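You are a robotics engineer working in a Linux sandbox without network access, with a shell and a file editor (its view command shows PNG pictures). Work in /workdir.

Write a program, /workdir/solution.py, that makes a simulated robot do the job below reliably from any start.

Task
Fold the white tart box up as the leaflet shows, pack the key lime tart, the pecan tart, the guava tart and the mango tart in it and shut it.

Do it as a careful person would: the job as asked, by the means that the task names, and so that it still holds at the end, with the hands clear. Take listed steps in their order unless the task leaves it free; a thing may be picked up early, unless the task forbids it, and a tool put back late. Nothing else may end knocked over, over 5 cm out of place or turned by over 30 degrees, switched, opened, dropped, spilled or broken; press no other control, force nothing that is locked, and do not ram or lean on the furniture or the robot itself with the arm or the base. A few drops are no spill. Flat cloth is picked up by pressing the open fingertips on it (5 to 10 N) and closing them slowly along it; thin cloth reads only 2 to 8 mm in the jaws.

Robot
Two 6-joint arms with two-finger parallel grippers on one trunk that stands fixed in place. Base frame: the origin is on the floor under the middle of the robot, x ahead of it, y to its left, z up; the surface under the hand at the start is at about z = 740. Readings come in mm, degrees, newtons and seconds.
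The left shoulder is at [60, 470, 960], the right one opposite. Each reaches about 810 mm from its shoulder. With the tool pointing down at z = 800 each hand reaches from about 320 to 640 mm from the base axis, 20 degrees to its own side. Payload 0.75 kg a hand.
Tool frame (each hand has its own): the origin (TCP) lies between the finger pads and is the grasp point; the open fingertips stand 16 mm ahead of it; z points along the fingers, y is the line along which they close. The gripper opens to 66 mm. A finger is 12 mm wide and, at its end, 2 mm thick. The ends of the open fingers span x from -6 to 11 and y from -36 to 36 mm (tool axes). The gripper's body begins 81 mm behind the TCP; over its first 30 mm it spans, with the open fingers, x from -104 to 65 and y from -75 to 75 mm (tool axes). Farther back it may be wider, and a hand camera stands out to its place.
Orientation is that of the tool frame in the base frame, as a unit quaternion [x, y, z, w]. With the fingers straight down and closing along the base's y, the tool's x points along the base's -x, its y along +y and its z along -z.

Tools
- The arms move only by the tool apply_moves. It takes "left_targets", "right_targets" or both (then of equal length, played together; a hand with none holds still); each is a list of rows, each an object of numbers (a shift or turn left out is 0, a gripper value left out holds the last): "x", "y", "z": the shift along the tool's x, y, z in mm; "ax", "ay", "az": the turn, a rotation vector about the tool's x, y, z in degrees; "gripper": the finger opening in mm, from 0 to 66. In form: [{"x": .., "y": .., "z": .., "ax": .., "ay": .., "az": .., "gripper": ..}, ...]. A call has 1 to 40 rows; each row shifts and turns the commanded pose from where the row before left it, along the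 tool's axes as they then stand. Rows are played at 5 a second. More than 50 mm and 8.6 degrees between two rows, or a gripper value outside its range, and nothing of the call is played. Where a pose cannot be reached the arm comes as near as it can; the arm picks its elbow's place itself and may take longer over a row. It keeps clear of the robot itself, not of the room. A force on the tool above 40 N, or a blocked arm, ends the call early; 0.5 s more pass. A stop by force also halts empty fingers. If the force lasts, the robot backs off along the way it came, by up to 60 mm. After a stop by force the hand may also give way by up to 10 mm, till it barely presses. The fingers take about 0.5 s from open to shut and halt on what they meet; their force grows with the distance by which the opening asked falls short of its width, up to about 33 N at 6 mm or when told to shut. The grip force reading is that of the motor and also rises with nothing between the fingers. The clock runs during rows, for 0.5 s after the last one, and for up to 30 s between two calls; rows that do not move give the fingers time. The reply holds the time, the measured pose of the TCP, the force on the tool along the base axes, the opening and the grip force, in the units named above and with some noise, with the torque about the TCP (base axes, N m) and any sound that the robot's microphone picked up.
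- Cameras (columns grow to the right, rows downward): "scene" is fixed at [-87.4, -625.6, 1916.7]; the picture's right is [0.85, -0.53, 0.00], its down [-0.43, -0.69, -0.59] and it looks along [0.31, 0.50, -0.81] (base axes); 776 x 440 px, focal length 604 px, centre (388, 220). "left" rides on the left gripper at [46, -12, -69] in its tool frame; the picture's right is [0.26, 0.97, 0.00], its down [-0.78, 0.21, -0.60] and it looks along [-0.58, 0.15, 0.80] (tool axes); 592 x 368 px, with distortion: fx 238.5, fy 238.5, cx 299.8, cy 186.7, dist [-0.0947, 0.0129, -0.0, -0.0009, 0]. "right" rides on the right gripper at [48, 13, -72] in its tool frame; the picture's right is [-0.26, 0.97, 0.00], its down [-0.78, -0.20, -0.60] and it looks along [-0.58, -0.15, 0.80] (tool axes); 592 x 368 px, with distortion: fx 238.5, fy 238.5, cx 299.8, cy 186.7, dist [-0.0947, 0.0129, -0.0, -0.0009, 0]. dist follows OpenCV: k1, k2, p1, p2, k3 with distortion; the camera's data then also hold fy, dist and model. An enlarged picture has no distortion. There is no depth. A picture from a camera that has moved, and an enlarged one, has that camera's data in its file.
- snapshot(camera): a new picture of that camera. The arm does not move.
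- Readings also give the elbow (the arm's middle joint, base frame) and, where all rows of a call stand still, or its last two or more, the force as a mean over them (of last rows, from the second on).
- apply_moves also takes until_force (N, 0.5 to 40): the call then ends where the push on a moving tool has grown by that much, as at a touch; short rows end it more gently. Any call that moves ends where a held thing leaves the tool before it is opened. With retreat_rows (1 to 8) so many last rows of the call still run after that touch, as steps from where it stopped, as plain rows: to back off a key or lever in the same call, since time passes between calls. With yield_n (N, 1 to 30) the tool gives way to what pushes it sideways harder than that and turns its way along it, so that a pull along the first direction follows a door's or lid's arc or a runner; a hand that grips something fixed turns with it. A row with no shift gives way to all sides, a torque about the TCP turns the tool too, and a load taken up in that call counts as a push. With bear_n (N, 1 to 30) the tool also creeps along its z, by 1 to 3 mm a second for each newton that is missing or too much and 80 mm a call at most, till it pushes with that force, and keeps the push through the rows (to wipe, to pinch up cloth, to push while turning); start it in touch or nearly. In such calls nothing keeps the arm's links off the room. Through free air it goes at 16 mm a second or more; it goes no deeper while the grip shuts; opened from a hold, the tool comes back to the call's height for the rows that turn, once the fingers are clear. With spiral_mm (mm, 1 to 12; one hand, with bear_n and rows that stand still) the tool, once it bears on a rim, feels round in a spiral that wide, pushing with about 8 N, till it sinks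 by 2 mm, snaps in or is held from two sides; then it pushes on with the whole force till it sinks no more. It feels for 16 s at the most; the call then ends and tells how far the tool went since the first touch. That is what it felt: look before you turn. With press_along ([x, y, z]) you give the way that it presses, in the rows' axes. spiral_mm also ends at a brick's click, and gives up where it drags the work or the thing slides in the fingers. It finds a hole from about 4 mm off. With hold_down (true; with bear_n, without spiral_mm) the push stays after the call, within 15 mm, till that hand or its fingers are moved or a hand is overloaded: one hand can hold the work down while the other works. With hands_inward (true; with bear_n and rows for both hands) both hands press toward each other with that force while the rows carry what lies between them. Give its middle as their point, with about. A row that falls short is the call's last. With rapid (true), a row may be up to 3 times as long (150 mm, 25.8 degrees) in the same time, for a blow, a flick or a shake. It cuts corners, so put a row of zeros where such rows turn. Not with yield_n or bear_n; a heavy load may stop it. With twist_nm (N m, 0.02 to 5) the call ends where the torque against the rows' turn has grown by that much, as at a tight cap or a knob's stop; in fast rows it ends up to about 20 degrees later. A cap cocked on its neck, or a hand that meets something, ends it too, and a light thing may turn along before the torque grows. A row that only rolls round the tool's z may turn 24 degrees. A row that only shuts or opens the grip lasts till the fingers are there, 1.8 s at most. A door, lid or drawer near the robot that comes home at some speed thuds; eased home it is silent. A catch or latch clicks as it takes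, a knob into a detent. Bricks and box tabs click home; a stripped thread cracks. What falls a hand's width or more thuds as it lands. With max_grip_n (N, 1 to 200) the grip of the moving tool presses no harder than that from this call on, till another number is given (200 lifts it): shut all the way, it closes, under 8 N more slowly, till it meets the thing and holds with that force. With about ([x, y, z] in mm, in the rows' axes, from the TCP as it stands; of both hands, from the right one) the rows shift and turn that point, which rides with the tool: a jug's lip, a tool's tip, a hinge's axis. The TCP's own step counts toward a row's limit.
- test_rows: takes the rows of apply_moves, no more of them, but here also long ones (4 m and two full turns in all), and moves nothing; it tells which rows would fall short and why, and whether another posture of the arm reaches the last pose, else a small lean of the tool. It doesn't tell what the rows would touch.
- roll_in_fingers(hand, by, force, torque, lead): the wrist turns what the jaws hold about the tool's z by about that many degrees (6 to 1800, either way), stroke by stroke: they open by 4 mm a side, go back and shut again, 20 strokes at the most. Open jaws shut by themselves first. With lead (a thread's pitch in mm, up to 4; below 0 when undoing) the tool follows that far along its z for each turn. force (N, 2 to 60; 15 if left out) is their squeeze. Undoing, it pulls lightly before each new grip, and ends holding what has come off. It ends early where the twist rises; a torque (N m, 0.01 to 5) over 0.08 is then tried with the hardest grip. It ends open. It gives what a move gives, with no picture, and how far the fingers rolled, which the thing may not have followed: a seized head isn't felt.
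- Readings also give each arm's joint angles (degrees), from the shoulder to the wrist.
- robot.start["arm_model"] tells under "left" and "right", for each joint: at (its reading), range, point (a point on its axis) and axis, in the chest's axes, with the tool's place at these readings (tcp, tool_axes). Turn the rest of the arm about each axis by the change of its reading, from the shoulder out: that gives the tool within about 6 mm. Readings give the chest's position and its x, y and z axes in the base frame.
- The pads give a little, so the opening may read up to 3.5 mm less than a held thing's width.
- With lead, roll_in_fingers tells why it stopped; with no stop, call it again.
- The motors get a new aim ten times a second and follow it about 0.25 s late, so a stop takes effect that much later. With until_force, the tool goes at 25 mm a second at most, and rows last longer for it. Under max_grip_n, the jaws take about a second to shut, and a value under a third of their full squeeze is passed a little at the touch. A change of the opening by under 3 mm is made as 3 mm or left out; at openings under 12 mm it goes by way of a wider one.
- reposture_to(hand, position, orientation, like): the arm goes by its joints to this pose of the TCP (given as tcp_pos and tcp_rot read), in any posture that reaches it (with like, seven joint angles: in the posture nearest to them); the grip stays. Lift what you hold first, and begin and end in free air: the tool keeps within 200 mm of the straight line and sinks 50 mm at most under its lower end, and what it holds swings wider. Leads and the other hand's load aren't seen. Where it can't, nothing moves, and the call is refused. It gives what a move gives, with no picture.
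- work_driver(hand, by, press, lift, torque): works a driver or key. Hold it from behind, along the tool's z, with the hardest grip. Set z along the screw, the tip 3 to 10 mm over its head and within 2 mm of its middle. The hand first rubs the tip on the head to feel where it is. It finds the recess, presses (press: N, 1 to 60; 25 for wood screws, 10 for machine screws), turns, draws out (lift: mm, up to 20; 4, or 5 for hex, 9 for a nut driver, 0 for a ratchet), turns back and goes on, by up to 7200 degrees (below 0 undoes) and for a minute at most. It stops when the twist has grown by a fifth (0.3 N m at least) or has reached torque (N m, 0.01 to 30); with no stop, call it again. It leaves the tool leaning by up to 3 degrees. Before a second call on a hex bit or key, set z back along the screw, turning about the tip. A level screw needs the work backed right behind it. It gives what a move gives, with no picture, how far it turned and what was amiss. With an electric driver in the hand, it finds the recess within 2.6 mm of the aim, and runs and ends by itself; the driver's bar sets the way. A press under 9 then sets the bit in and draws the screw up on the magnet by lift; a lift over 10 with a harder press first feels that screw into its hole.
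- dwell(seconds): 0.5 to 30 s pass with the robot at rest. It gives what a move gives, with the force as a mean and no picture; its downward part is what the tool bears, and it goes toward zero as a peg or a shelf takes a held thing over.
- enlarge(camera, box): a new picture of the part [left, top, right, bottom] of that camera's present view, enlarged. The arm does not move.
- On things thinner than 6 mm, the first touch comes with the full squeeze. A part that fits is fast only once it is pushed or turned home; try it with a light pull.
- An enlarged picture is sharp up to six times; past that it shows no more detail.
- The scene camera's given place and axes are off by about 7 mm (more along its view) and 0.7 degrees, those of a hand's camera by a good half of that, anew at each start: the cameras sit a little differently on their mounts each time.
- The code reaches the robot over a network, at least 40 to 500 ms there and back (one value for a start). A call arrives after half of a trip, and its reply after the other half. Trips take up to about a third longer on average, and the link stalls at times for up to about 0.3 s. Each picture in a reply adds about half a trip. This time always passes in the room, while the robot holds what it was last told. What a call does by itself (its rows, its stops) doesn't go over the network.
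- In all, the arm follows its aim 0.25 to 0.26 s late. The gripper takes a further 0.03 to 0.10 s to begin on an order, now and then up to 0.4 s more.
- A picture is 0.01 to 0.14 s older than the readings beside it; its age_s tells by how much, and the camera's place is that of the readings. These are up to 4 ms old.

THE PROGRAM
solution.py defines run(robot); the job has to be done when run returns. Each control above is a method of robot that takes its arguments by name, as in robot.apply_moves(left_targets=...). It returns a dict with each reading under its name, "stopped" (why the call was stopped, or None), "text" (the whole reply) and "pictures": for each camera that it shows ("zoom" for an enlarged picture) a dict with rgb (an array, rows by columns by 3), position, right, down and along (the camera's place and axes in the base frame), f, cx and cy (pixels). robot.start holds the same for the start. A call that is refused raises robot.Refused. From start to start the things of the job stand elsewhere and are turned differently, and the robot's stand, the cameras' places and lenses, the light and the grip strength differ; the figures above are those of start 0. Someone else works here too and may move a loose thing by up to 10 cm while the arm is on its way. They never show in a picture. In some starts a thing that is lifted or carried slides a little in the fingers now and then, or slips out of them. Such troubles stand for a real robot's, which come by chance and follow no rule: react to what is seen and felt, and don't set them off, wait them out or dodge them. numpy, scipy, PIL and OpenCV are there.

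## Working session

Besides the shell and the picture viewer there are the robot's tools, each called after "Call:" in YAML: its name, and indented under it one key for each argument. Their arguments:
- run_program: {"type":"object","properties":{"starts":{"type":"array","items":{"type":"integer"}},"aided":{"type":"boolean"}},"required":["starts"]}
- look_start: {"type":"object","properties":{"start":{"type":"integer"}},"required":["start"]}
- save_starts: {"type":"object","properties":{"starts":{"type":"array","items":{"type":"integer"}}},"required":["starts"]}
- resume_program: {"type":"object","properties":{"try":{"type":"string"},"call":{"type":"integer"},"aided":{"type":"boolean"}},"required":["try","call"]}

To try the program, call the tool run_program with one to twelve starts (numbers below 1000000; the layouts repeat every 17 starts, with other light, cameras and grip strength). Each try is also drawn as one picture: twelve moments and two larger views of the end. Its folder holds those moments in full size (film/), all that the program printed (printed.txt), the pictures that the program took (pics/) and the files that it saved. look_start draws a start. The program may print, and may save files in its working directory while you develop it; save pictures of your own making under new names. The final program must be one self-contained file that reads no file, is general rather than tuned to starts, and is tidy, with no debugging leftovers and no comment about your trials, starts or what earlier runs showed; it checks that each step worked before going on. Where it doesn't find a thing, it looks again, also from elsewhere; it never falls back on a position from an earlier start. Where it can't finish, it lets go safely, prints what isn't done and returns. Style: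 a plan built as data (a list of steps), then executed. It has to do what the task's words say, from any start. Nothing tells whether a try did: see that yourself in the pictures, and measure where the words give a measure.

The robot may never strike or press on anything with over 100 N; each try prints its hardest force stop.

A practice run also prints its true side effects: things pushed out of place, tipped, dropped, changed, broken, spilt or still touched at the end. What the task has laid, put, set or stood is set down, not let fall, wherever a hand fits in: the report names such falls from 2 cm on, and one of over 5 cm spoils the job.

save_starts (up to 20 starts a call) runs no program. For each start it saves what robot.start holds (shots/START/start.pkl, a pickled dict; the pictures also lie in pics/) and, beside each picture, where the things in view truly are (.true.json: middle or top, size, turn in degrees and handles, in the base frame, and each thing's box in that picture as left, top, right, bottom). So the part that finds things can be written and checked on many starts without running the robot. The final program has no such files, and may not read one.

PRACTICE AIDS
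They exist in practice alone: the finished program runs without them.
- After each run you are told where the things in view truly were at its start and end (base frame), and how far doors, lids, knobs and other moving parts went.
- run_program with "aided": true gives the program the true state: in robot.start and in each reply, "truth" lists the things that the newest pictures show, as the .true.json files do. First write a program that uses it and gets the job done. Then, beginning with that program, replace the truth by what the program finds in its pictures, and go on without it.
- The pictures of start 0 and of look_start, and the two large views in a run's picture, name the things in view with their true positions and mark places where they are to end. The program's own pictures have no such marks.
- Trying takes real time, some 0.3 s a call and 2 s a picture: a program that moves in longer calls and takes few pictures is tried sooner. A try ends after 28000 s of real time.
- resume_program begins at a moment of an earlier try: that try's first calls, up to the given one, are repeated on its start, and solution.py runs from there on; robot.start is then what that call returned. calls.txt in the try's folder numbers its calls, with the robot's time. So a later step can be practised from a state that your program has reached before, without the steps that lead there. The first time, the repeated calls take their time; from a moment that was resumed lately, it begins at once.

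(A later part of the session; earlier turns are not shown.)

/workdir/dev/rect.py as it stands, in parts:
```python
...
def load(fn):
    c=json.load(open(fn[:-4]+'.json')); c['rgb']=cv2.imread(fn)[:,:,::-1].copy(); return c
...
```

```bash
cd /workdir; cat dev/core.py dev/hand.py
```

```text
import numpy as np, cv2
from scipy.spatial.transform import Rotation
from scipy.optimize import least_squares

SIDES = ('left', 'right')
X, Y, Z = np.eye(3)
MIRROR = np.diag([1., -1, 1])
DOWN = np.diag([-1., 1, -1])
TIP = 16.


def unit(v):
    v = np.asarray(v, float)
    return v / np.linalg.norm(v)


def rot(axis, deg):
    k = unit(axis)
    c, s = np.cos(np.radians(deg)), np.sin(np.radians(deg))
    return c * np.eye(3) + s * np.array([[0, -k[2], k[1]], [k[2], 0, -k[0]], [-k[1], k[0], 0]]) + (1 - c) * np.outer(k, k)


def rotvec(R):
    return np.degrees(Rotation.from_matrix(R).as_rotvec())


def turn(v):
    return Rotation.from_rotvec(np.radians(v)).as_matrix()


def frame(z, y):
    z = unit(z)
    y = unit(np.asarray(y, float) - z * (z @ y))
    return np.column_stack([np.cross(y, z), y, z])


SHOULDER = np.array([60., -470, 960])
UPPER, FORE, WRIST = np.array([60., 0, 300]), 300., 199.8
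LIMITS = np.array([[-175, 175], [-104, 70], [2, 178], [-175, 175], [-105, 126], [-175, 175]], float)
STRAIGHT = np.array([[0, 0, 1.], [0, 1, 0], [-1, 0, 0]])


def links(side, q):
    """Tool pose, joint axes and points on them; the left arm is the mirror image of the right."""
    R1 = rot(Z, q[0])
    elbow = SHOULDER + R1 @ rot(Y, q[1]) @ UPPER
    R3 = R1 @ rot(Y, q[1] + q[2] - 90)
    wrist = elbow + R3[:, 0] * FORE
    R4 = R3 @ rot(X, q[3])
    R6 = R4 @ rot(Y, q[4]) @ rot(X, q[5])
    p, R = wrist + R6[:, 0] * WRIST, R6 @ STRAIGHT
    axes = np.array([Z, R1[:, 1], R1[:, 1], R3[:, 0], R4[:, 1], R6[:, 0]])
    points = np.array([SHOULDER, SHOULDER, elbow, wrist, wrist, wrist])
    if side == 'left':
        return MIRROR @ p, MIRROR @ R @ MIRROR, -axes @ MIRROR, points @ MIRROR
    return p, R, axes, points


def forward(side, q):
    return links(side, q)[:2]


def inverse(side, p, R, near=None):
    if side == 'left':
        p, R = MIRROR @ p, MIRROR @ R @ MIRROR
    R6 = R @ STRAIGHT.T
    w = p - R6[:, 0] * WRIST - SHOULDER
    d, upper = np.linalg.norm(w), np.linalg.norm(UPPER)
    if d > upper + FORE - 1 or d < 100:
        return None
    rise = np.degrees(np.arcsin(w[2] / d))
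    a = np.degrees(np.arccos((upper ** 2 + d * d - FORE ** 2) / (2 * upper * d)))
    b = np.degrees(np.arccos((FORE ** 2 + d * d - upper ** 2) / (2 * FORE * d)))
    q1 = np.degrees(np.arctan2(w[1], w[0]))
    q2 = 90 - rise - a - np.degrees(np.arctan2(UPPER[0], UPPER[2]))
    M = (rot(Z, q1) @ rot(Y, b - rise)).T @ R6
    q = np.r_[q1, q2, b - rise + 90 - q2, np.degrees([np.arctan2(M[1, 0], -M[2, 0]), np.arccos(np.clip(M[0, 0], -1, 1)),
                                                      np.arctan2(M[0, 1], M[0, 2])])]
    if near is None:
        return q
    both = [near + (v - near + 180) % 360 - 180 for v in (q, q + [0, 0, 0, 180, -2 * q[4], 180])]
    return min(both, key=lambda v: np.abs(v - near).sum())


def weight_torque(side, q):
    p, R, axes, points = links(side, q)
    masses = ((1, 0.8, (points[1] + points[2]) / 2), (3, 0.9, (points[2] + points[3]) / 2), (5, 1.0, points[3] + R[:, 2] * 80))
    torque = np.zeros(6)
    for last, mass, centre in masses:
        torque[:last + 1] += np.einsum('ij,ij->i', axes, np.cross(centre - points, -Z * mass * 9.81e-3))[:last + 1]
    return torque


SAG = np.array([0, -0.125, -0.05, 0, 0, 0])
FRICTION = np.array([0.16, 1.05, 0.38, 0.13, 0.14, 0.17])


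STIFFNESS = np.array([130, 190, 280, 60, 130, 30.])


def lead(side, q, way, push=None):
    """How far the joints' command has to lie ahead of q, against weight and friction and to push with a force."""
    g = weight_torque(side, q)
    friction = FRICTION.copy()
    friction[1] += 0.07 * (g[1] - 7.3)
    ahead = SAG * g + friction * way
    if push is not None:
        p, R, axes, points = links(side, q)
        ahead += np.degrees(np.cross(axes, p + TIP * R[:, 2] - points) @ push / 1000 / STIFFNESS)
    return ahead


class Unreachable(Exception):
    pass


class Arm:
    """One arm: keeps track of its commanded pose and turns paths of the fingertips into rows."""

    def __init__(self, side, reading):
        self.side = side
        self.offsets, self.shift = np.zeros(6), np.zeros(3)
        self.read(reading)
        self.q = self.q_read.copy()
        self.way = np.array([0, 0.35, 0, 0, 0, 0])
        self.aim = forward(side, self.q + lead(side, self.q, self.way))
        self.grip = self.width

    def read(self, reading):
        s = self.side
        q = np.array(reading[s + '_joint angles'], float)[[0, 1, 3, 4, 5, 6]]
        self.R_read = Rotation.from_quat(reading[s + '_tcp_rot']).as_matrix()
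        self.p_read = np.array(reading[s + '_tcp_pos'], float)
        fine = inverse(s, self.p_read, self.R_read, q)
        self.q_read = fine if fine is not None and np.abs(fine - q).max() < 0.6 else q
        self.width, self.moment = reading[s + '_width'], np.array(reading[s + '_moment'], float)
        self.force = np.array(reading.get(s + '_mean force', reading[s + '_force']), float)

    def tip(self, q):
        p, R = forward(self.side, q + self.offsets)
        return p + self.shift + TIP * R[:, 2], R

    def joints(self, tip, R, near):
        q = inverse(self.side, tip - self.shift - TIP * R[:, 2], R, near + self.offsets)
        q = None if q is None else q - self.offsets
        if q is None or np.any(q < LIMITS[:, 0] + 2) or np.any(q > LIMITS[:, 1] - 2):
            raise Unreachable(f'{self.side} hand cannot reach {np.round(tip)} {q}')
        return q

    def rows(self, path):
        """path: one (tip, R, grip) a row. Gives (row, state) pairs."""
        q, way, (p, R), out = self.q, self.way, self.aim, []
        for tip, Q, grip, push in path:
            new = self.joints(tip, Q, q)
            way = np.clip(way + (new - q) / 0.06, -1, 1)
            q = new
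            p1, R1 = forward(self.side, q + lead(self.side, q, way, push))
            row = dict(zip(('x', 'y', 'z', 'ax', 'ay', 'az'), map(float, np.r_[R.T @ (p1 - p), rotvec(R.T @ R1)])))
            if grip is not None:
                row['gripper'] = float(grip)
            p, R = p1, R1
            out.append((row, (q, way, (p, R))))
        return out

    def learn(self, gain):
        """After a move through free air, put the miss down to the tracked command."""
        now = inverse(self.side, *self.aim, self.q)
        if now is not None:
            self.aim = forward(self.side, now + gain * (self.q_read - self.q))


# ---------------------------------------------------------------- the shape of the hands

def hand_boxes(side, width):
    """The hand as boxes in the tool's axes: (low corner, high corner)."""
    s, w = (-1 if side == 'left' else 1), width / 2
    boxes = [((-36, -50, -112), (36, 50, -81)), ((-20, -75, -112), (20, 75, -81)), ((-104, -25, -130), (-30, 25, -85)),
             ((36, 13 * s - 14, -88), (65, 13 * s + 14, -58)), ((-38, -32, -200), (32, 32, -112))]
    for z0, z1, x0, x1, thick in ((6, 16, -5, 10, 6), (-10, 6, -8, 13, 13), (-30, -10, -12, 16, 21), (-81, -30, -20, 22, 38)):
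        boxes += [((x0, w, z0), (x1, w + thick, z1)), ((x0, -w - thick, z0), (x1, -w, z1))]
    return np.array(boxes, float)


def box_points(boxes, count=4):
    grid = np.stack(np.meshgrid(*[np.linspace(0, 1, count)] * 3), -1).reshape(-1, 3)
    grid = grid[np.any((grid == 0) | (grid == 1), 1)]
    return (boxes[:, :1] + grid * (boxes[:, 1:] - boxes[:, :1])).reshape(-1, 3)


def box_distance(points, boxes):
    d = np.abs(points[:, None] - boxes.mean(1)) - (boxes[:, 1] - boxes[:, 0]) / 2
    return np.linalg.norm(np.maximum(d, 0), axis=2) + np.minimum(d.max(2), 0)


def hands_apart(poses, widths):
    """Least distance between the two hands; poses: (TCP, R) of the left and the right one."""
    boxes = [hand_boxes(s, w) for s, w in zip(SIDES, widths)]
    return min(box_distance((box_points(boxes[a], 5) @ poses[a][1].T + poses[a][0] - poses[b][0]) @ poses[b][1], boxes[b]).min()
               for a, b in ((0, 1), (1, 0)))
```

```bash
cd /workdir; cat dev/vision.py dev/devrig.py dev/mk.sh dev/mock.py dev/last.sh
```

```text
# ---------------------------------------------------------------- the box

CARD = 3.


def _both(half):
    return half + [(-x, y) for x, y in half[::-1]]


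def _panels():
    """name: (parent, a point on the crease, its axis, outline), all in the flat blank's axes: x across, y toward the lid."""
    P = {'base': (None, None, None, _both([(91.4, -83.2), (91.4, 79.8)])),
         'front': ('base', (0, -83.2), -X, _both([(92.6, -136.2), (92.6, -83.2)])),
         'rim': ('front', (0, -136.2), -X, _both([(88.4, -143.1), (88.4, -136.2)])),
         'inner': ('rim', (0, -143.1), -X, _both([(32.8, -192.7), (34.8, -195.6), (65.8, -195.6), (67.8, -192.7),
                                                 (85.6, -192.7), (88.4, -143.1)])),
         'back': ('base', (0, 79.8), X, _both([(91.2, 79.8), (91.2, 132.9)])),
         'lid': ('back', (0, 132.9), X, _both([(87.3, 132.9), (87.3, 286)])),
         'flap': ('lid', (0, 286), X, _both([(82, 286), (70.3, 331.2)]))}
    for s, tag in ((1, '+'), (-1, '-')):
        def own(points):
            return [(s * x, y) for x, y in points[::s]]
        P['side' + tag] = ('base', (s * 91.4, 0), -s * Y, own([(91.4, -80.2), (144.2, -80.2), (144.2, 76.6), (91.4, 76.6)]))
        P['front ear' + tag] = ('side' + tag, (0, -80), -X, own([(94.7, -138.7), (132, -138.7), (142, -119), (142, -80), (94.7, -80)]))
        P['back ear' + tag] = ('side' + tag, (0, 76.4), X, own([(94.7, 76.4), (142, 76.4), (142, 116.7), (132.3, 136.7), (94.7, 136.7)]))
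        P['wing' + tag] = ('lid', (s * 86.8, 0), -s * Y, own([(86.8, 139.3), (97.7, 142.6), (104.5, 147.5), (114, 159), (122.3, 172),
                                                            (131.1, 188.4), (131.1, 262), (86.8, 278.8)]))
    return P


PANELS = _panels()


def fold(angles):
    """For each panel, the turn and shift that take it from the flat blank to where it is at these crease angles."""
    out = {}
    for name, (parent, point, axis, _) in PANELS.items():
        if parent is None:
            out[name] = np.eye(3), np.zeros(3)
        else:
            R, t = out[parent]
            Q, c = rot(axis, angles.get(name, 0.)), np.r_[point, CARD / 2]
            out[name] = R @ Q, t + R @ (c - Q @ c)
    return out


def _rim_samples(spacing=4.):
    """Points along the cut edges of the blank: panel, place and outward direction."""
    outlines = {n: np.array(p[3], np.float32) for n, p in PANELS.items()}
    out = []
    for name, poly in outlines.items():
        for a, b in zip(poly, np.roll(poly, -1, 0)):
            length = np.linalg.norm(b - a)
            normal = np.array([b[1] - a[1], a[0] - b[0]]) / length
            count = int(length / spacing)
            for k in range(count):
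                p = a + (b - a) * (k + 0.5) / count
                probe = tuple(map(float, p + normal))
                if all(cv2.pointPolygonTest(o, probe, False) < 0 for o in outlines.values()):
                    gap = all(cv2.pointPolygonTest(o, tuple(map(float, p + 6 * normal)), False) < 0 for o in outlines.values())
                    out.append((name, np.r_[p, 0], np.r_[normal, 0], gap))
    return [np.array(c) for c in zip(*out)]


RIM_PANEL, RIM_POINT, RIM_NORMAL, RIM_OPEN = _rim_samples()


class View:
    """A picture with its camera."""

    def __init__(self, picture):
        self.rgb = np.asarray(picture['rgb'], np.float32)
        self.p = np.array(picture['position'], float)
        self.R = turn(rotvec(np.column_stack([picture[k] for k in ('right', 'down', 'along')])))
        self.f = np.array([picture['f'], picture.get('fy', picture['f'])], float)
        self.c = np.array([picture['cx'], picture['cy']], float) - 0.5
        self.dist = np.array(picture.get('dist', np.zeros(5)), float)

    def pixels(self, local):
        z = np.maximum(local[..., 2], 1e-3)
        x, y = local[..., 0] / z, local[..., 1] / z
        k1, k2, p1, p2, k3 = self.dist
        r = np.minimum(x * x + y * y, 6.)
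        return np.stack([x * k + 2 * p1 * x * y + p2 * (r + 2 * x * x), y * k + p1 * (r + 2 * y * y) + 2 * p2 * x * y], -1) * self.f + self.c

    def project(self, points):
        return self.pixels((points - self.p) @ self.R)

    def rays(self, uv):
        uv = np.asarray(uv, float)
        guess = (uv - self.c) / self.f
        for _ in range(12):
            local = np.concatenate([guess, np.ones(guess.shape[:-1] + (1,))], -1)
            guess = guess + (uv - self.pixels(local)) / self.f
        return local @ self.R.T

    def on_level(self, uv, z):
        d = self.rays(uv)
        return self.p + d * ((z - self.p[2]) / d[..., 2])[..., None]

    def inside(self, uv, margin=2):
        h, w = self.rgb.shape[:2]
        return (uv[..., 0] > margin) & (uv[..., 1] > margin) & (uv[..., 0] < w - 1 - margin) & (uv[..., 1] < h - 1 - margin)

    def sample(self, uv, image=None):
        uv = np.clip(uv, -9999, 9999).astype(np.float32)
        return cv2.remap(self.rgb if image is None else image, uv[..., 0], uv[..., 1], cv2.INTER_LINEAR, borderMode=cv2.BORDER_REPLICATE)
import pickle, os, time
np.set_printoptions(precision=1, suppress=True, linewidth=170)
class Rig:
    def __init__(s,robot,resume=None):
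        s.robot=robot; s.T={}; s.n=0; s.states={}
        s.arm={h:Arm(h,robot.start) for h in SIDES} if resume is None else None
        if resume:
            import glob
            st=pickle.load(open(glob.glob(f'/workdir/runs/{resume[0]}_*/states.pkl')[0],'rb'))
            s.states={k:v for k,v in st.items() if k<=resume[1]}
            s.n=resume[1]; a,s.T=pickle.loads(st[s.n]); s.arm={}
            for h in SIDES: s.arm[h]=Arm.__new__(Arm); s.arm[h].__dict__.update(a[h])
        s.take(robot.start,0)
    def take(s,r,n=1):
        s.n+=n; s.last=r
        for t in r.get('truth',[]) or []:
            t=dict(t,n=s.n); s.T[t['name'].replace('white tart box ','')]=t
        if 'left_tcp_pos' in r:
            for a in s.arm.values(): a.read(r)
        s.keep(); return r
    def keep(s):
        s.states[s.n]=pickle.dumps(({h:a.__dict__ for h,a in s.arm.items()},s.T)); pickle.dump(s.states,open('states.pkl','wb'))
    def call(s,name,**kw): return s.take(getattr(s.robot,name)(**kw))
    def dense(s,h,way,step,spin):
        a=s.arm[h]; p,R=a.tip(a.q); out=[]
        for w in way:
            q=p if w[0] is None else np.array(w[0],float); Q=R if len(w)<2 or w[1] is None else w[1]; g=w[2] if len(w)>2 else None; f=np.array(w[3],float) if len(w)>3 and w[3] is not None else None
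            v=rotvec(R.T@Q); n=max(1,int(np.ceil(max(np.linalg.norm(q-p)/step,np.linalg.norm(v)/spin)-1e-6)))
            out+=[(p+(q-p)*k/n,R@turn(v*k/n),g,f) for k in range(1,n+1)]; p,R=q,Q
        return out
    def go(s,left=None,right=None,step=25,spin=5,free=False,quiet=False,**kw):
        P={h:s.dense(h,v,step,spin) for h,v in (('left',left),('right',right)) if v}
        n=max(map(len,P.values()))
        P={h:s.arm[h].rows(v+[v[-1]]*(n-len(v))) for h,v in P.items()}
        worst=99; low=99
        for i in range(n):
            Q=[(P[h][i][1][0] if h in P else s.arm[h].q) for h in SIDES]; T=[s.arm[h].tip(q) for h,q in zip(SIDES,Q)]; T=[(p-TIP*R[:,2],R) for p,R in T]
            W=[P[h][i][0].get('gripper',s.arm[h].width) if h in P else s.arm[h].width for h in SIDES]
            if i%2==0 or i==n-1: worst=min(worst,hands_apart(T,W))
            for h,(p,R),w in zip(SIDES,T,W): low=min(low,(box_points(hand_boxes(h,w)[:5],2)@R.T+p)[:,2].min()-740)
        if worst<12 or low<5: print(f'WARN before #{s.n+1}: hands {worst:.0f} apart, body {low:.0f} over table')
        for i in range(0,n,40):
            r=s.call('apply_moves',**{h+'_targets':[a for a,b in v[i:i+40]] for h,v in P.items()},**kw)
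            for h,v in P.items(): a=s.arm[h]; a.q,a.way,a.aim=v[i:i+40][-1][1]
            if r['stopped']:
                print('STOP',r['stopped'])
                for h in P: a=s.arm[h]; a.q=a.q_read.copy(); a.aim=(a.p_read,a.R_read)
                break
            extra=[l for l in r['text'].split('\n') if not l.startswith(('left_','right_','time','chest','left joints','right joints','stops so'))]
            if extra: print('TEXT',extra)
        if not quiet: s.show(P)
        if free:
            for h in P: s.arm[h].learn(0.6)
        s.keep(); return r
    def show(s,hs=SIDES):
        o=f"#{s.n} t={s.last.get('time')}"
        for h in hs:
            a=s.arm[h]; p,R=a.tip(a.q_read); c,C=a.tip(a.q)
            o+=f" {h[0].upper()} {s.tobox(p)} e={p-c} F={a.force} w={a.width}"
        print(o,'|',s.angles())
    def angles(s):
        b=s.T.get('white tart box'); o=f"box {b['centre'][0]:.0f},{b['centre'][1]:.0f},{b['centre'][2]-741:.0f} {b['yaw']:.0f} t{b['tilt']} " if b else ''
        return o+' '.join(f"{''.join(w[0] for w in k.split()) if k!='lid' else k}={t['now']:.1f}" for k,t in s.T.items() if 'now' in t and t['n']==s.n and abs(t["now"])>0.25)
    def boxpose(s):
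        if 'inside' not in s.T: return np.zeros(3),np.eye(3)
        t=s.T['inside']; o,R=np.array(t['top'])-[0,0,3],rot(Z,t['yaw']); o[2]=740
        N={k:v for k,v in {'front wall':(0,-83.2),'right side':(91.4,-1.7),'left side':(-91.4,-1.7),'back wall':(0,79.8)}.items() if k in s.T and s.T[k]['n']==t['n']}
        if len(N)<3: return o,R
        A=np.array(list(N.values())); P=np.array([s.T[k]['pivot'][:2] for k in N]); a,b=A-A.mean(0),P-P.mean(0)
        R=rot(Z,np.degrees(np.arctan2((a[:,0]*b[:,1]-a[:,1]*b[:,0]).sum(),(a*b).sum())))
        return np.r_[P.mean(0)-R[:2,:2]@A.mean(0),740],R
    def tobox(s,p):
        o,R=s.boxpose(); return R.T@(p-o)
    def B(s,*p):
        o,R=s.boxpose(); return o+R@np.array(p,float)
    def tool(s,lean,y):
        """lean: (x,y) of the direction in which the fingers point, in degrees from straight down; y: closing direction; box axes"""
        o,R=s.boxpose(); a=np.hypot(*lean)
        z=np.r_[np.array(lean)/max(a,1e-9)*np.sin(np.radians(a)),-np.cos(np.radians(a))]
        return R@frame(z,np.array(y,float))
    def zoom(s,p,half=110,camera='scene'):
        c=s.cam; d=np.array(p)-c['position']; z=d@c['along']; u=c['cx']+c['f']*(d@c['right'])/z; v=c['cy']+c['f']*(d@c['down'])/z; w=half*c['f']/z
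        return s.call('enlarge',camera='scene',box=[int(max(0,u-w)),int(max(0,v-w*.57)),int(min(776,u+w)),int(min(440,v+w*.57))])
def rig(robot,start,resume=None):
    d=Rig(robot,resume)
    if start==13:
        for h,c in (('left',[-0.66,-0.48,0.37,1.95,0.76,-3.68,3.65,1.09,-2.47]),('right',[-0.42,-0.05,-0.11,0.96,1.66,0.9,5.06,1.68,-2.59])): d.arm[h].offsets,d.arm[h].shift=np.array(c[:6]),np.array(c[6:])
    d.cam=pickle.load(open(f'/workdir/shots/{start}/start.pkl','rb'))['pictures']['scene']; return d

def at(p,R,off,g=None,f=None): return (np.array(p,float)-R@np.array(off,float),R,g,f)
#!/bin/bash
cd /workdir; cat > dev/exp.py; cat dev/core.py $(ls dev/vision.py 2>/dev/null) dev/hand.py dev/devrig.py dev/exp.py > solution.py; python3 dev/mock.py $1 2>&1 | tail -${2:-12}
import sys,pickle,json,os,re,runpy,glob
import numpy as np
os.makedirs('/tmp/mock',exist_ok=True); os.chdir('/tmp/mock')
src=open('/workdir/solution.py').read()
G=runpy.run_path('/workdir/solution.py')
m=re.search(r'rig\(robot,(\d+)(?:,\((\S+),(\d+)\))?\)',src.split('def run')[-1]); st=int(m.group(1))
class Mock:
    class Refused(Exception): pass
    def __init__(s):
        s.start=pickle.load(open(f'/workdir/shots/{st}/start.pkl','rb')); T={}
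        for c in ('scene','left','right'):
            for t in json.load(open(f'/workdir/shots/{st}/pics/000_{c}.true.json'))['things']: T[t['name']]=t
        s.start['truth']=list(T.values()); s.arm={h:G['Arm'](h,s.start) for h in G['SIDES']}; s.t=0
        if m.group(2):
            a,T=pickle.loads(pickle.load(open(glob.glob(f'/workdir/runs/{eval(m.group(2))}_*/states.pkl')[0],'rb'))[int(m.group(3))])
            for h in s.arm: s.arm[h].__dict__.update(a[h])
            s.start=s.reply()
    def reply(s):
        r=dict(stopped=None,text='',time=round(s.t,1),pictures={})
        for h,a in s.arm.items():
            p,R=G['forward'](h,a.q); r[h+'_tcp_pos']=p; r[h+'_tcp_rot']=G['Rotation'].from_matrix(R).as_quat(); r[h+'_joint angles']=np.insert(a.q,2,0); r[h+'_width']=a.grip; r[h+'_force']=[0,0,0]; r[h+'_moment']=[0,0,0]
        return r
    def apply_moves(s,left_targets=None,right_targets=None,**kw):
        for h,rows in (('left',left_targets),('right',right_targets)):
            a=s.arm[h]
            for r in rows or []:
                d=np.array([r.get(k,0) for k in 'xyz']); v=np.array([r.get(k,0) for k in('ax','ay','az')])
                assert np.linalg.norm(d)<=50 and np.linalg.norm(v)<=8.6,(h,d,v)
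                a.aim=(a.aim[0]+a.aim[1]@d,a.aim[1]@G['turn'](v)); a.grip=r.get('gripper',a.grip)
                c=G['inverse'](h,*a.aim,a.q); assert c is not None,(h,'aim out of reach',a.aim[0])
                a.q=np.clip(a.q,c-G['lead'](h,c,np.ones(6)),c-G['lead'](h,c,-np.ones(6)))
        s.t+=0.2*len(left_targets or right_targets)+0.8
        return s.reply()
    def __getattr__(s,n): return lambda **kw: s.reply()
import io,contextlib
b=io.StringIO(); R=Mock()
with contextlib.redirect_stdout(b if len(sys.argv)<2 else sys.stdout): G['run'](R)
print('\n'.join(l for l in b.getvalue().split('\n') if l.startswith('WARN')))
print('mock ok',round(R.t),'s')
#!/bin/bash
rm -f /tmp/a.png; cd /workdir; d=$(ls -d runs/* | tail -1); echo $d; [ -n "$3" ] && cat $d/printed.txt | cut -c1-260
f=$(ls $d/pics/*.png | grep -v /000_ | tail -${1:-6}); [ -n "$f" ] && python3 dev/mont.py /tmp/a.png ${4:-2} ${2:-0.7} $f; echo $f | sed "s#$d/pics/##g"
```

View /workdir/start0/pics/000_scene.png

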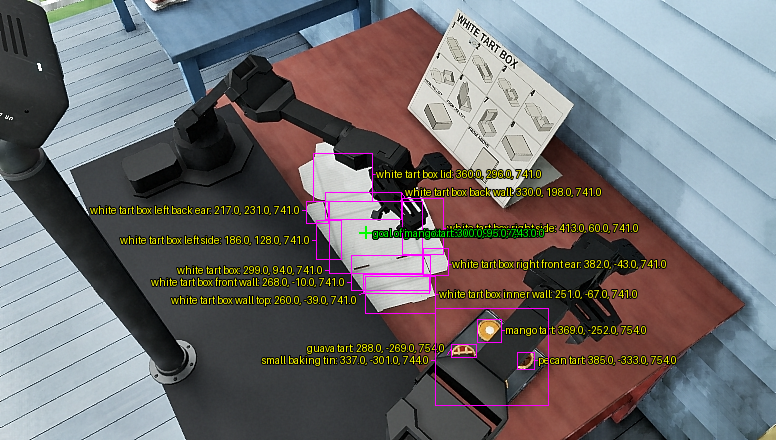

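```bash
cd /workdir; cat runs/024_start13/solution.py | sed -n '/^def at(/,$p'; cat runs/024_start13/printed.txt | tail -40; ls runs/024_start13 runs/024_start13/pics
```

```text
def at(p,R,off,g=None,f=None): return (np.array(p,float)-R@np.array(off,float),R,g,f)
def run(robot):
    d=rig(robot,13,('013',8)); o,Rb=d.boxpose(); B=lambda *p:o+Rb@np.array(p,float)
    C=np.array([(-3,33,0),(9,33,0.)])
    def edge(x,z,roll,yaw,scoop,F=None,g=None):
        R=rot(Y,scoop)@rot(X,-roll)@frame(-Z,X); R=rot(Z,-yaw)@R; c=C@R.T
        return (B(x-c[:,0].min(),60-c[:,1].mean(),z-c[:,2].min()),Rb@R,g,None if F is None else Rb@np.array(F,float))
    d.go(left=[edge(154,10,-2,10,5)],step=8,free=True)
    d.go(left=[edge(152,0,-2,10,5),edge(152,0,-2,10,5,(0,0,-3))],step=4)
    d.go(left=[edge(144,0,-2,10,5,(0,0,-3))]+[edge(144,0,-2,10,5,(-f,0,-3)) for f in (2,4,6)],step=3)
    for r in (8,16,25): d.go(left=[edge(144,0,r,10,5,(-6,0,-3))],spin=3)
    d.call('snapshot',camera='left')
    for y,s in ((2,8),(-3,12),(-6,16)): d.go(left=[edge(143.5,0,25,y,s,(-6,0,-3))],spin=3)
    d.call('snapshot',camera='left')
    for a in (10,15,20,30,40,50):
        t=np.radians(a); d.go(left=[edge(91.4+52.8*np.cos(t),52.8*np.sin(t)-5-a/8,25,-6,16,(-5,0,0))],step=3,spin=3)
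    d.call('snapshot',camera='left')
#9 t=20.3 L [122.4  62.2  11.5] e=[ 0.2 -0.6 -1.5] F=[-11.3   8.9   2.2] w=65.9 | box 378,92,0 -5 t0 
#10 t=22.0 L [121.1  61.6   2.8] e=[ 0.7 -0.6 -0.2] F=[ 5.8 -4.8 11.1] w=65.7 | box 378,92,0 -5 t0 
#11 t=24.3 L [113.   62.6   3.1] e=[0.7 0.4 0.1] F=[11.  -2.2 -2.6] w=65.9 | box 378,92,0 -5 t0 
#12 t=26.1 L [112.7  62.9   4.5] e=[0.5 0.9 0.4] F=[16.1 -6.2 -0.4] w=65.9 | box 378,92,0 -5 t0 rs=1.6
#13 t=27.6 L [112.9  63.1   5.7] e=[0.4 1.1 0.4] F=[17.1 -7.  -1.5] w=65.9 | box 378,92,0 -5 t0 rs=3.4
#14 t=29.2 L [112.8  63.1   7. ] e=[0.3 0.9 0.3] F=[14.  -4.2 -3.6] w=65.9 | box 378,92,0 -5 t0 rs=5.1
#16 t=31.3 L [111.9  58.7   8.8] e=[0.4 1.1 0.4] F=[16.9 -4.9 -0.4] w=65.9 | box 378,92,0 -5 t0 rs=5.1
#17 t=32.8 L [113.1  55.6  11.1] e=[0.2 0.9 0.5] F=[-5.6  6.6  8.8] w=65.9 | box 378,92,0 -5 t0 rs=4.9
#18 t=34.0 L [114.6  53.9  13.2] e=[0.3 0.8 0.5] F=[-4.7  6.2  8.7] w=65.9 | box 378,92,0 -5 t0 rs=4.8
#20 t=35.7 L [114.2  54.   13.7] e=[ 0.   0.9 -2. ] F=[12.3 -3.7 -5.4] w=65.9 | box 378,92,0 -5 t0 rs=4.7
#21 t=37.0 L [113.7  54.1  16.3] e=[ 0.5  0.9 -3.2] F=[13.1 -4.5 -6.3] w=65.9 | box 377,92,0 -5 t0 rs=7.7
#22 t=38.4 L [112.9  54.1  20.3] e=[ 1.1  0.9 -3. ] F=[19.2 -7.2 -6.9] w=65.9 | box 377,92,0 -5 t0 rs=12.0
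#23 t=39.9 L [111.6  53.6  27.8] e=[ 2.9  1.  -2.6] F=[18.9 -6.2 -6.7] w=65.9 | box 377,93,0 -5 t0 rs=20.3
#24 t=41.4 L [105.9  54.   38.8] e=[2.5 1.3 2.1] F=[19.3 -4.6 -1.7] w=65.9 | box 377,93,0 -5 t0 rs=34.0
#25 t=43.0 L [100.   53.8  45.8] e=[3.1 1.  3.9] F=[18.4 -5.  -1.2] w=65.9 | box 377,93,0 -5 t0 rs=44.0
runs/024_start13:
calls.txt
film
film.png
pics
printed.txt
solution.py
states.pkl

runs/024_start13/pics:
021_left.json
021_left.png
026_left.json
026_left.png
034_left.json
034_left.png
```

```bash
cd /workdir; cat runs/019_start13/solution.py | sed -n '/^def at(/,$p'; cat runs/019_start13/printed.txt | tail -40; python3 -c "
import json
d=json.load(open('shots/13/pics/000_scene.true.json'))
for t in d['things']: print(t)
print({k:v for k,v in d.items() if k!='things'})"
```

```text
def at(p,R,off,g=None,f=None): return (np.array(p,float)-R@np.array(off,float),R,g,f)
def run(robot):
    d=rig(robot,13,('016',10)); o,Rb=d.boxpose(); B=lambda *p:o+Rb@np.array(p,float)
    RR=d.tool((0,5),(0,1,0)); c=(3,-33,0)
    d.go(right=[at(B(0,-192,9),RR,c,None,(0,4,0))],step=2)
    d.go(right=[at(B(0,-200,7),RR,c)],step=2)
    RR=d.tool((0,35),(0,1,0))
    d.go(right=[at(B(0,-205,10),RR,c)],step=10,free=True)
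    d.go(right=[at(B(0,-205,0),RR,c),at(B(0,-205,0),RR,c,None,(0,0,-2))],step=4)
    d.go(right=[at(B(0,-175,0),RR,c,None,(0,0,-1))],step=4)
    d.call('snapshot',camera='right')
    def arc(a,r,lean): t=np.radians(a); return at(B(0,-83.2-r*np.cos(t)-2*np.sin(t),r*np.sin(t)),d.tool((0,lean),(0,1,0)),c)
    for a in (15,25,35,45):
        d.go(right=[arc(a,80,40)],step=6)
    d.call('snapshot',camera='right')
    d.go(right=[arc(a,80,40) for a in (35,25,15,5)],step=6)
    d.call('snapshot',camera='right')
    d.call('dwell',seconds=10); d.show()
#11 t=23.7 R [   1.8 -158.5    9.7] e=[ 0.   0.7 -2.1] F=[ 2.7  0.7 -5.1] w=65.9 | box 380,90,0 -5 t0 iw=1.0 fw=3.1 wt=1.3
#12 t=25.5 R [   3.9 -164.8   10.5] e=[2.8 1.9 0.6] F=[ 6.2  7.4 -3.5] w=65.9 | box 380,90,0 -5 t0 iw=1.1 fw=0.5 wt=1.3
#13 t=27.9 R [   3.4 -175.2   29. ] e=[2.5 2.1 0.1] F=[ 5.6  4.4 -5.2] w=65.9 | box 380,90,0 -5 t0 iw=1.1 fw=0.5 wt=1.3
#14 t=29.7 R [   3.5 -175.7   18.9] e=[ 2.6  1.6 -0.1] F=[-0.8  0.1  3.8] w=65.9 | box 380,90,0 -5 t0 iw=1.1 fw=0.5 wt=1.3
#15 t=32.2 R [   3.6 -149.6   18.3] e=[ 2.  -2.3 -0.6] F=[-4.4 -8.1  6.2] w=65.9 | box 380,90,0 -5 t0 iw=2.7 fw=6.3 wt=3.2
#17 t=34.6 R [   2.6 -138.4   39.4] e=[ 1.  -3.2 -2.5] F=[ 6.3  5.  -6. ] w=65.9 | box 380,90,0 -5 t0 iw=6.7 fw=14.2 wt=7.6
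#18 t=36.1 R [   1.4 -134.3   51.6] e=[-0.2 -3.4 -3.4] F=[-1.6 -3.2 -4.6] w=65.9 | box 380,90,0 -5 t0 iw=7.5 fw=20.1 wt=8.6
#19 t=37.9 R [   1.5 -127.2   63.4] e=[-0.  -3.3 -3.7] F=[ 1.4 -1.5 -4.4] w=65.9 | box 381,90,0 -5 t0 iw=7.4 fw=27.4 wt=8.6
#20 t=39.5 R [   1.6 -118.1   74.1] e=[ 0.2 -2.9 -3.7] F=[-2.1 -3.  -4.6] w=65.9 | box 381,90,0 -5 t0 iw=6.4 fw=36.9 wt=7.8
#22 t=43.3 R [   1.3 -137.2   27.8] e=[ 0.5 -0.3 -0.4] F=[1.  1.  2.3] w=65.9 | box 381,90,0 -5 t0 iw=1.4 fw=16.0 wt=1.4
#24 t=54.9 L [ 0.6 40.3  9. ] e=[ 3.9 -2.7  3. ] F=[-4.1  4.8 23.7] w=65.9 R [   0.3 -139.    24.7] e=[-0.4 -2.5 -3.4] F=[0.1 0.2 2.2] w=65.9 | box 381,89,0 -5 t0 iw=1.4 fw=16.0 wt=1.4
{'name': 'white tart box', 'centre': [410.0, 72.0, 741.0], 'size': [183.0, 163.0, 3.0], 'yaw': -7.0, 'tilt': 0, 'foot_top_z': [740.0, 743.0], 'box': [258, 238, 411, 334]}
{'name': 'key lime tart', 'centre': [544.0, -239.0, 754.0], 'size': [51.0, 50.0, 20.0], 'yaw': 113.0, 'tilt': 0, 'foot_top_z': [744.0, 764.0], 'box': [537, 290, 572, 318]}
{'name': 'white tart box inside', 'top': [410.0, 74.0, 743.0], 'size': [156.0, 126.0], 'yaw': -7.0}
{'name': 'pecan tart', 'centre': [511.0, -164.0, 754.0], 'size': [51.0, 50.0, 20.0], 'yaw': 138.0, 'tilt': 0, 'foot_top_z': [744.0, 764.0], 'box': [482, 283, 516, 311]}
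{'name': 'guava tart', 'centre': [469.0, -272.0, 754.0], 'size': [51.0, 50.0, 20.0], 'yaw': 163.0, 'tilt': 0, 'foot_top_z': [744.0, 764.0], 'box': [536, 325, 575, 357]}
{'name': 'mango tart', 'centre': [436.0, -196.0, 754.0], 'size': [51.0, 50.0, 20.0], 'yaw': -172.0, 'tilt': 0, 'foot_top_z': [744.0, 764.0], 'box': [477, 317, 514, 348]}
{'name': 'small baking tin', 'centre': [490.0, -218.0, 744.0], 'size': [170.0, 170.0, 8.0], 'yaw': 113.0, 'tilt': 0, 'foot_top_z': [740.0, 748.0], 'box': [461, 280, 589, 375]}
{'name': 'white tart box left side', 'centre': [292.0, 87.0, 741.0], 'moves': 'turns', 'axis': [0.13, 0.99, 0.0], 'pivot': [319.0, 84.0, 741.0], 'now': 0.0, 'shut_open': [90.0, 0.0], 'box': [231, 286, 327, 352]}
{'name': 'white tart box left front ear', 'centre': [279.0, -20.0, 741.0], 'handles': [[287.0, -44.0, 741.0]], 'moves': 'turns', 'axis': [-0.99, 0.13, 0.0], 'pivot': [282.0, 9.0, 741.0], 'now': -0.0, 'shut_open': [90.0, 0.0], 'box': [300, 333, 354, 369]}
{'name': 'white tart box left back ear', 'centre': [306.0, 194.0, 741.0], 'handles': [[319.0, 215.0, 741.0]], 'moves': 'turns', 'axis': [0.99, -0.13, 0.0], 'pivot': [302.0, 165.0, 741.0], 'now': 0.0, 'shut_open': [90.0, 0.0], 'box': [216, 271, 258, 301]}
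{'name': 'white tart box inner wall', 'centre': [389.0, -94.0, 741.0], 'handles': [[386.0, -112.0, 741.0]], 'moves': 'turns', 'axis': [-0.99, 0.13, 0.0], 'pivot': [392.0, -68.0, 741.0], 'now': -0.0, 'shut_open': [90.0, 0.0], 'box': [359, 293, 465, 371]}
{'name': 'white tart box front wall', 'centre': [396.0, -35.0, 741.0], 'moves': 'turns', 'axis': [-0.99, 0.13, 0.0], 'pivot': [399.0, -9.0, 741.0], 'now': -0.0, 'shut_open': [90.0, 0.0], 'box': [328, 276, 439, 352]}
{'name': 'white tart box wall top', 'centre': [392.0, -65.0, 741.0], 'moves': 'turns', 'axis': [-0.99, 0.13, 0.0], 'pivot': [393.0, -61.0, 741.0], 'now': -0.0, 'shut_open': [90.0, 0.0], 'box': [356, 291, 439, 353]}
{'name': 'white tart box back wall', 'centre': [423.0, 180.0, 741.0], 'moves': 'turns', 'axis': [0.99, -0.13, 0.0], 'pivot': [420.0, 153.0, 741.0], 'now': -0.0, 'shut_open': [90.0, 0.0], 'box': [238, 227, 342, 285]}
{'name': 'white tart box left lid wing', 'centre': [330.0, 299.0, 741.0], 'handles': [[315.0, 313.0, 741.0]], 'moves': 'turns', 'axis': [0.13, 0.99, 0.0], 'pivot': [350.0, 293.0, 741.0], 'now': 0.0, 'shut_open': [90.0, 0.0], 'box': [175, 237, 238, 272]}
{'name': 'white tart box right front ear', 'centre': [513.0, -49.0, 741.0], 'handles': [[506.0, -71.0, 741.0]], 'moves': 'turns', 'axis': [-0.99, 0.13, 0.0], 'pivot': [518.0, -20.0, 741.0], 'now': -0.0, 'shut_open': [90.0, 0.0], 'box': [412, 262, 455, 291]}
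{'time_s': 0.0}
```

```bash
cd /workdir; for r in 013 016; do cat runs/${r}_start13/solution.py | sed -n '/^def run(/,$p'; cat runs/${r}_start13/printed.txt | head -12; done; cat dev/chk.py; sed -n 1,12p runs/011_start13/calls.txt | cut -c1-150
```

```text
def run(robot):
    d=rig(robot,13,('011',7)); o,Rb=d.boxpose(); B=lambda *p:o+Rb@np.array(p,float)
    RR=d.tool((15,28),(-1,0.55,0)); RL=d.tool((-5,-10),(1,0,0)); c=(6,33,0)
    d.go(right=[(B(20,-30,5),RR),(None,None,None,(0,0,-10)),(None,None,None,(0,0,-18))],left=[at(B(154,45,0),RL,c),at(B(154,45,0),RL,c,None,(0,0,-2))],step=4)
    d.go(left=[at(B(144,45,0),RL,c,None,(0,0,-1)),at(B(143,45,0),RL,c,None,(-7,0,0))],step=3)
    for a in (3,6,9,12,15,20,25,30,40):
        r=51; t=np.radians(a); d.go(left=[at(B(91.5+r*np.cos(t),45,r*np.sin(t)),RL,c,None,(-7*np.cos(t),0,-7*np.sin(t)))],step=3)
        print('     ',d.last['left_moment'],d.last['right_force'])
    d.call('snapshot',camera='left')
    d.go(left=[at(B(170,45,30),RL,c)],step=5)
    d.call('dwell',seconds=3); d.show()
#8 t=18.5 L [120.9  39.8   4.8] e=[-0.2  0.3  0.9] F=[-8.9  6.6  9.4] w=65.7 R [ 21.2 -28.9   5.5] e=[1.3 1.  0.5] F=[-1.5  0.4 23.9] w=65.9
       box [378.0, 92.0, 741.0] -5.0 tilt 0 
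#9 t=20.5 L [111.7  37.6   5.7] e=[ 1.3 -1.5  1.8] F=[21.3 -8.4 -3.5] w=65.9
       box [378.0, 92.0, 741.0] -5.0 tilt 0 rs=1
#10 t=21.6 L [111.7  38.    7.1] e=[ 1.7 -1.2  0.5] F=[16.4 -3.6 -2.9] w=65.9
       box [377.0, 92.0, 741.0] -5.0 tilt 0 rs=2
      [-0.22, -0.39, 0.08] [-2.9, -2.4, 30.1]
#11 t=22.7 L [111.6  37.9   8.7] e=[ 1.5 -1.  -0.5] F=[17.4 -4.7 -4.6] w=65.9
       box [377.0, 92.0, 741.0] -5.0 tilt 0 rs=4
      [-0.21, -0.42, 0.07] [-3.5, -2.4, 27.9]
#12 t=23.8 L [111.5  38.   10. ] e=[ 1.8 -0.9 -1.9] F=[18.6 -5.9 -4.8] w=65.9
       box [377.0, 92.0, 741.0] -5.0 tilt 0 rs=5
def run(robot):
    d=rig(robot,13,('011',5)); o,Rb=d.boxpose(); B=lambda *p:o+Rb@np.array(p,float)
    RL=d.tool((5,-30),(1,0,0)); RR=d.tool((0,5),(0,1,0)); c=(3,-33,0)
    d.go(left=[(B(0,80,80),d.tool((0,0),(1,1,0))),(B(0,40,22),RL)],right=[at(B(0,-203,100),RR,c),at(B(0,-203,25),RR,c)],free=True)
    d.go(left=[(B(0,40,12),RL)],right=[at(B(0,-203,10),RR,c)],free=True)
    d.go(left=[(B(0,40,6),RL),(None,None,None,(0,0,-8)),(None,None,None,(0,0,-12))],right=[at(B(0,-203,0),RR,c),at(B(0,-203,0),RR,c,None,(0,0,-2))],step=4)
    d.go(right=[at(B(0,-193,0),RR,c,None,(0,0,-1)),at(B(0,-192,0),RR,c,None,(0,4,-1))],step=3)
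    for a in (3,6,9,12,16,20,25,30):
        r=108.5; t=np.radians(a); d.go(right=[at(B(0,-83.2-r*np.cos(t),r*np.sin(t)),RR,c,None,(0,4*np.cos(t),0))],step=2)
    d.call('snapshot',camera='right')
    d.go(right=[at(B(0,-215,60),RR,c)],step=5)
    d.call('snapshot',camera='right')
    RR=d.tool((0,35),(0,1,0))
    d.go(right=[at(B(0,-205,10),RR,c)],step=10,free=True)
    d.go(right=[at(B(0,-205,0),RR,c),at(B(0,-205,0),RR,c,None,(0,0,-2))],step=4)
    d.go(right=[at(B(0,-180,0),RR,c,None,(0,0,-1))],step=4)
    d.call('snapshot',camera='right')
#6 t=15.9 L [-0.6 39.3 21.2] e=[-0.7 -0.6 -0.8] F=[-0.3 -0.5  2.9] w=65.9 R [   2.2 -171.7   28.1] e=[-0.9 -1.5  0.3] F=[0.1 1.  2. ] w=65.9 | box 378,92,1 -5 t0 
#7 t=17.1 L [-1.8 39.5 10.9] e=[-1.8 -0.3 -1.1] F=[-3.7  3.4  3.7] w=65.9 R [   1.8 -172.1   11. ] e=[-1.4 -1.9 -1.8] F=[-2.3 -1.8  2.4] w=65.9 | box 378,92,1 -5 t0 
#8 t=18.8 L [ 0.6 39.7  9. ] e=[ 1.9 -1.8  3. ] F=[-7.7  8.7 24.4] w=65.9 R [  -0.1 -169.5    1.1] e=[-1.  -0.6 -1.8] F=[-4.4 -4.   6.2] w=65.9 | box 379,90,0 -5 t0 
#9 t=20.8 R [   1.9 -159.1    1.2] e=[ 0.9 -1.4 -1.7] F=[ -4.  -11.9   1.4] w=65.9 | box 379,90,0 -5 t0 
#10 t=22.2 R [   2.1 -158.8    4.9] e=[ 1.1 -1.6 -3.6] F=[-0.2 -8.4 -4.3] w=65.9 | box 379,90,0 -5 t0 fw=1.8
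#11 t=23.7 R [   1.9 -158.5   10.4] e=[ 1.2 -1.9 -3.8] F=[-0.8 -7.8 -4.7] w=65.9 | box 379,90,0 -5 t0 iw=1.4 fw=3.1 wt=1.7
#12 t=25.1 R [   1.8 -158.    16.3] e=[ 1.  -1.9 -3.6] F=[-2.2 -9.4 -3.6] w=65.9 | box 380,90,0 -5 t0 iw=3.2 fw=4.4 wt=3.6
#13 t=26.6 R [   2.1 -156.9   22.3] e=[ 1.6 -1.9 -3.2] F=[-1.6 -8.8 -3.4] w=65.9 | box 380,90,0 -5 t0 iw=5.0 fw=5.8 wt=5.5
#14 t=28.4 R [   1.8 -154.5   30.7] e=[ 1.9 -1.3 -2.1] F=[-2.7 -8.5 -3.2] w=65.9 | box 380,90,0 -5 t0 iw=7.4 fw=7.7 wt=8.1
#15 t=30.1 R [   1.9 -151.6   38.4] e=[ 2.1 -0.8 -1.6] F=[-1.2 -9.  -2.6] w=65.9 | box 380,90,0 -5 t0 iw=9.4 fw=9.9 wt=10.2
#16 t=31.9 R [  -2.4 -142.1   50.8] e=[-1.3  5.2  2.1] F=[ 0.1 -0.7 -4.2] w=65.9 | box 380,90,0 -5 t0 iw=-0.3 fw=0.7
#17 t=33.8 R [  -1.7 -136.7   60.2] e=[-0.7  5.9  3. ] F=[ 0.3 -1.1 -4. ] w=65.9 | box 380,90,0 -5 t0 iw=-0.3 fw=0.7
import sys,pickle,json,glob
sys.path.insert(0,'/workdir/dev')
exec(open('/workdir/dev/core.py').read()+open('/workdir/dev/vision.py').read()+open('/workdir/dev/hand.py').read())
from PIL import Image
def poses(run,n):
    a,T=pickle.loads(pickle.load(open(glob.glob(f'/workdir/runs/{run}_*/states.pkl')[0],'rb'))[n])
    P=[];W=[]
    for h in SIDES:
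        p,R=forward(h,a[h]['q_read']+a[h]['offsets']); P.append((p+a[h]['shift'],R)); W.append(a[h]['width'])
    return P,W
def pic(f):
    j=json.load(open(f[:-4]+'.json')); j['rgb']=np.array(Image.open(f).convert('RGB')); return View(j)
if __name__=='__main__':
    for run,ns in (('011',range(8,17)),('013',range(8,19)),('014',range(8,19)),('015',range(8,19))):
        print(run,[(n,round(hands_apart(*poses(run,n)))) for n in ns])
    v=pic('/workdir/runs/011_start13/pics/022_zoom.png'); P,W=poses('011',18); im=cv2.resize(np.clip(v.rgb**0.6*9,0,255).astype(np.uint8),None,fx=1.8,fy=1.8)
    for (p,R),w,h in zip(P,W,SIDES):
        for lo,hi in hand_boxes(h,w):
            C=np.array([[(lo,hi)[(i>>k)&1][k] for k in range(3)] for i in range(8)]); uv=(v.project(C@R.T+p)*1.8).astype(int)
            for i in range(8):
                for k in range(3):
                    if not i>>k&1: cv2.line(im,tuple(map(int,uv[i])),tuple(map(int,uv[i|1<<k])),(255,60,0) if h=='left' else (0,200,0),1,cv2.LINE_AA)
    Image.fromarray(im).save('/tmp/a.png')
1 3.9 s apply_moves
2 5.6 s apply_moves
3 8.3 s apply_moves
4 9.9 s apply_moves
5 10.4 s snapshot
6 15.7 s apply_moves
7 16.8 s apply_moves
8 18.5 s apply_moves
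9 19.0 s snapshot
10 21.1 s apply_moves
11 21.5 s snapshot
12 23.0 s apply_moves
```

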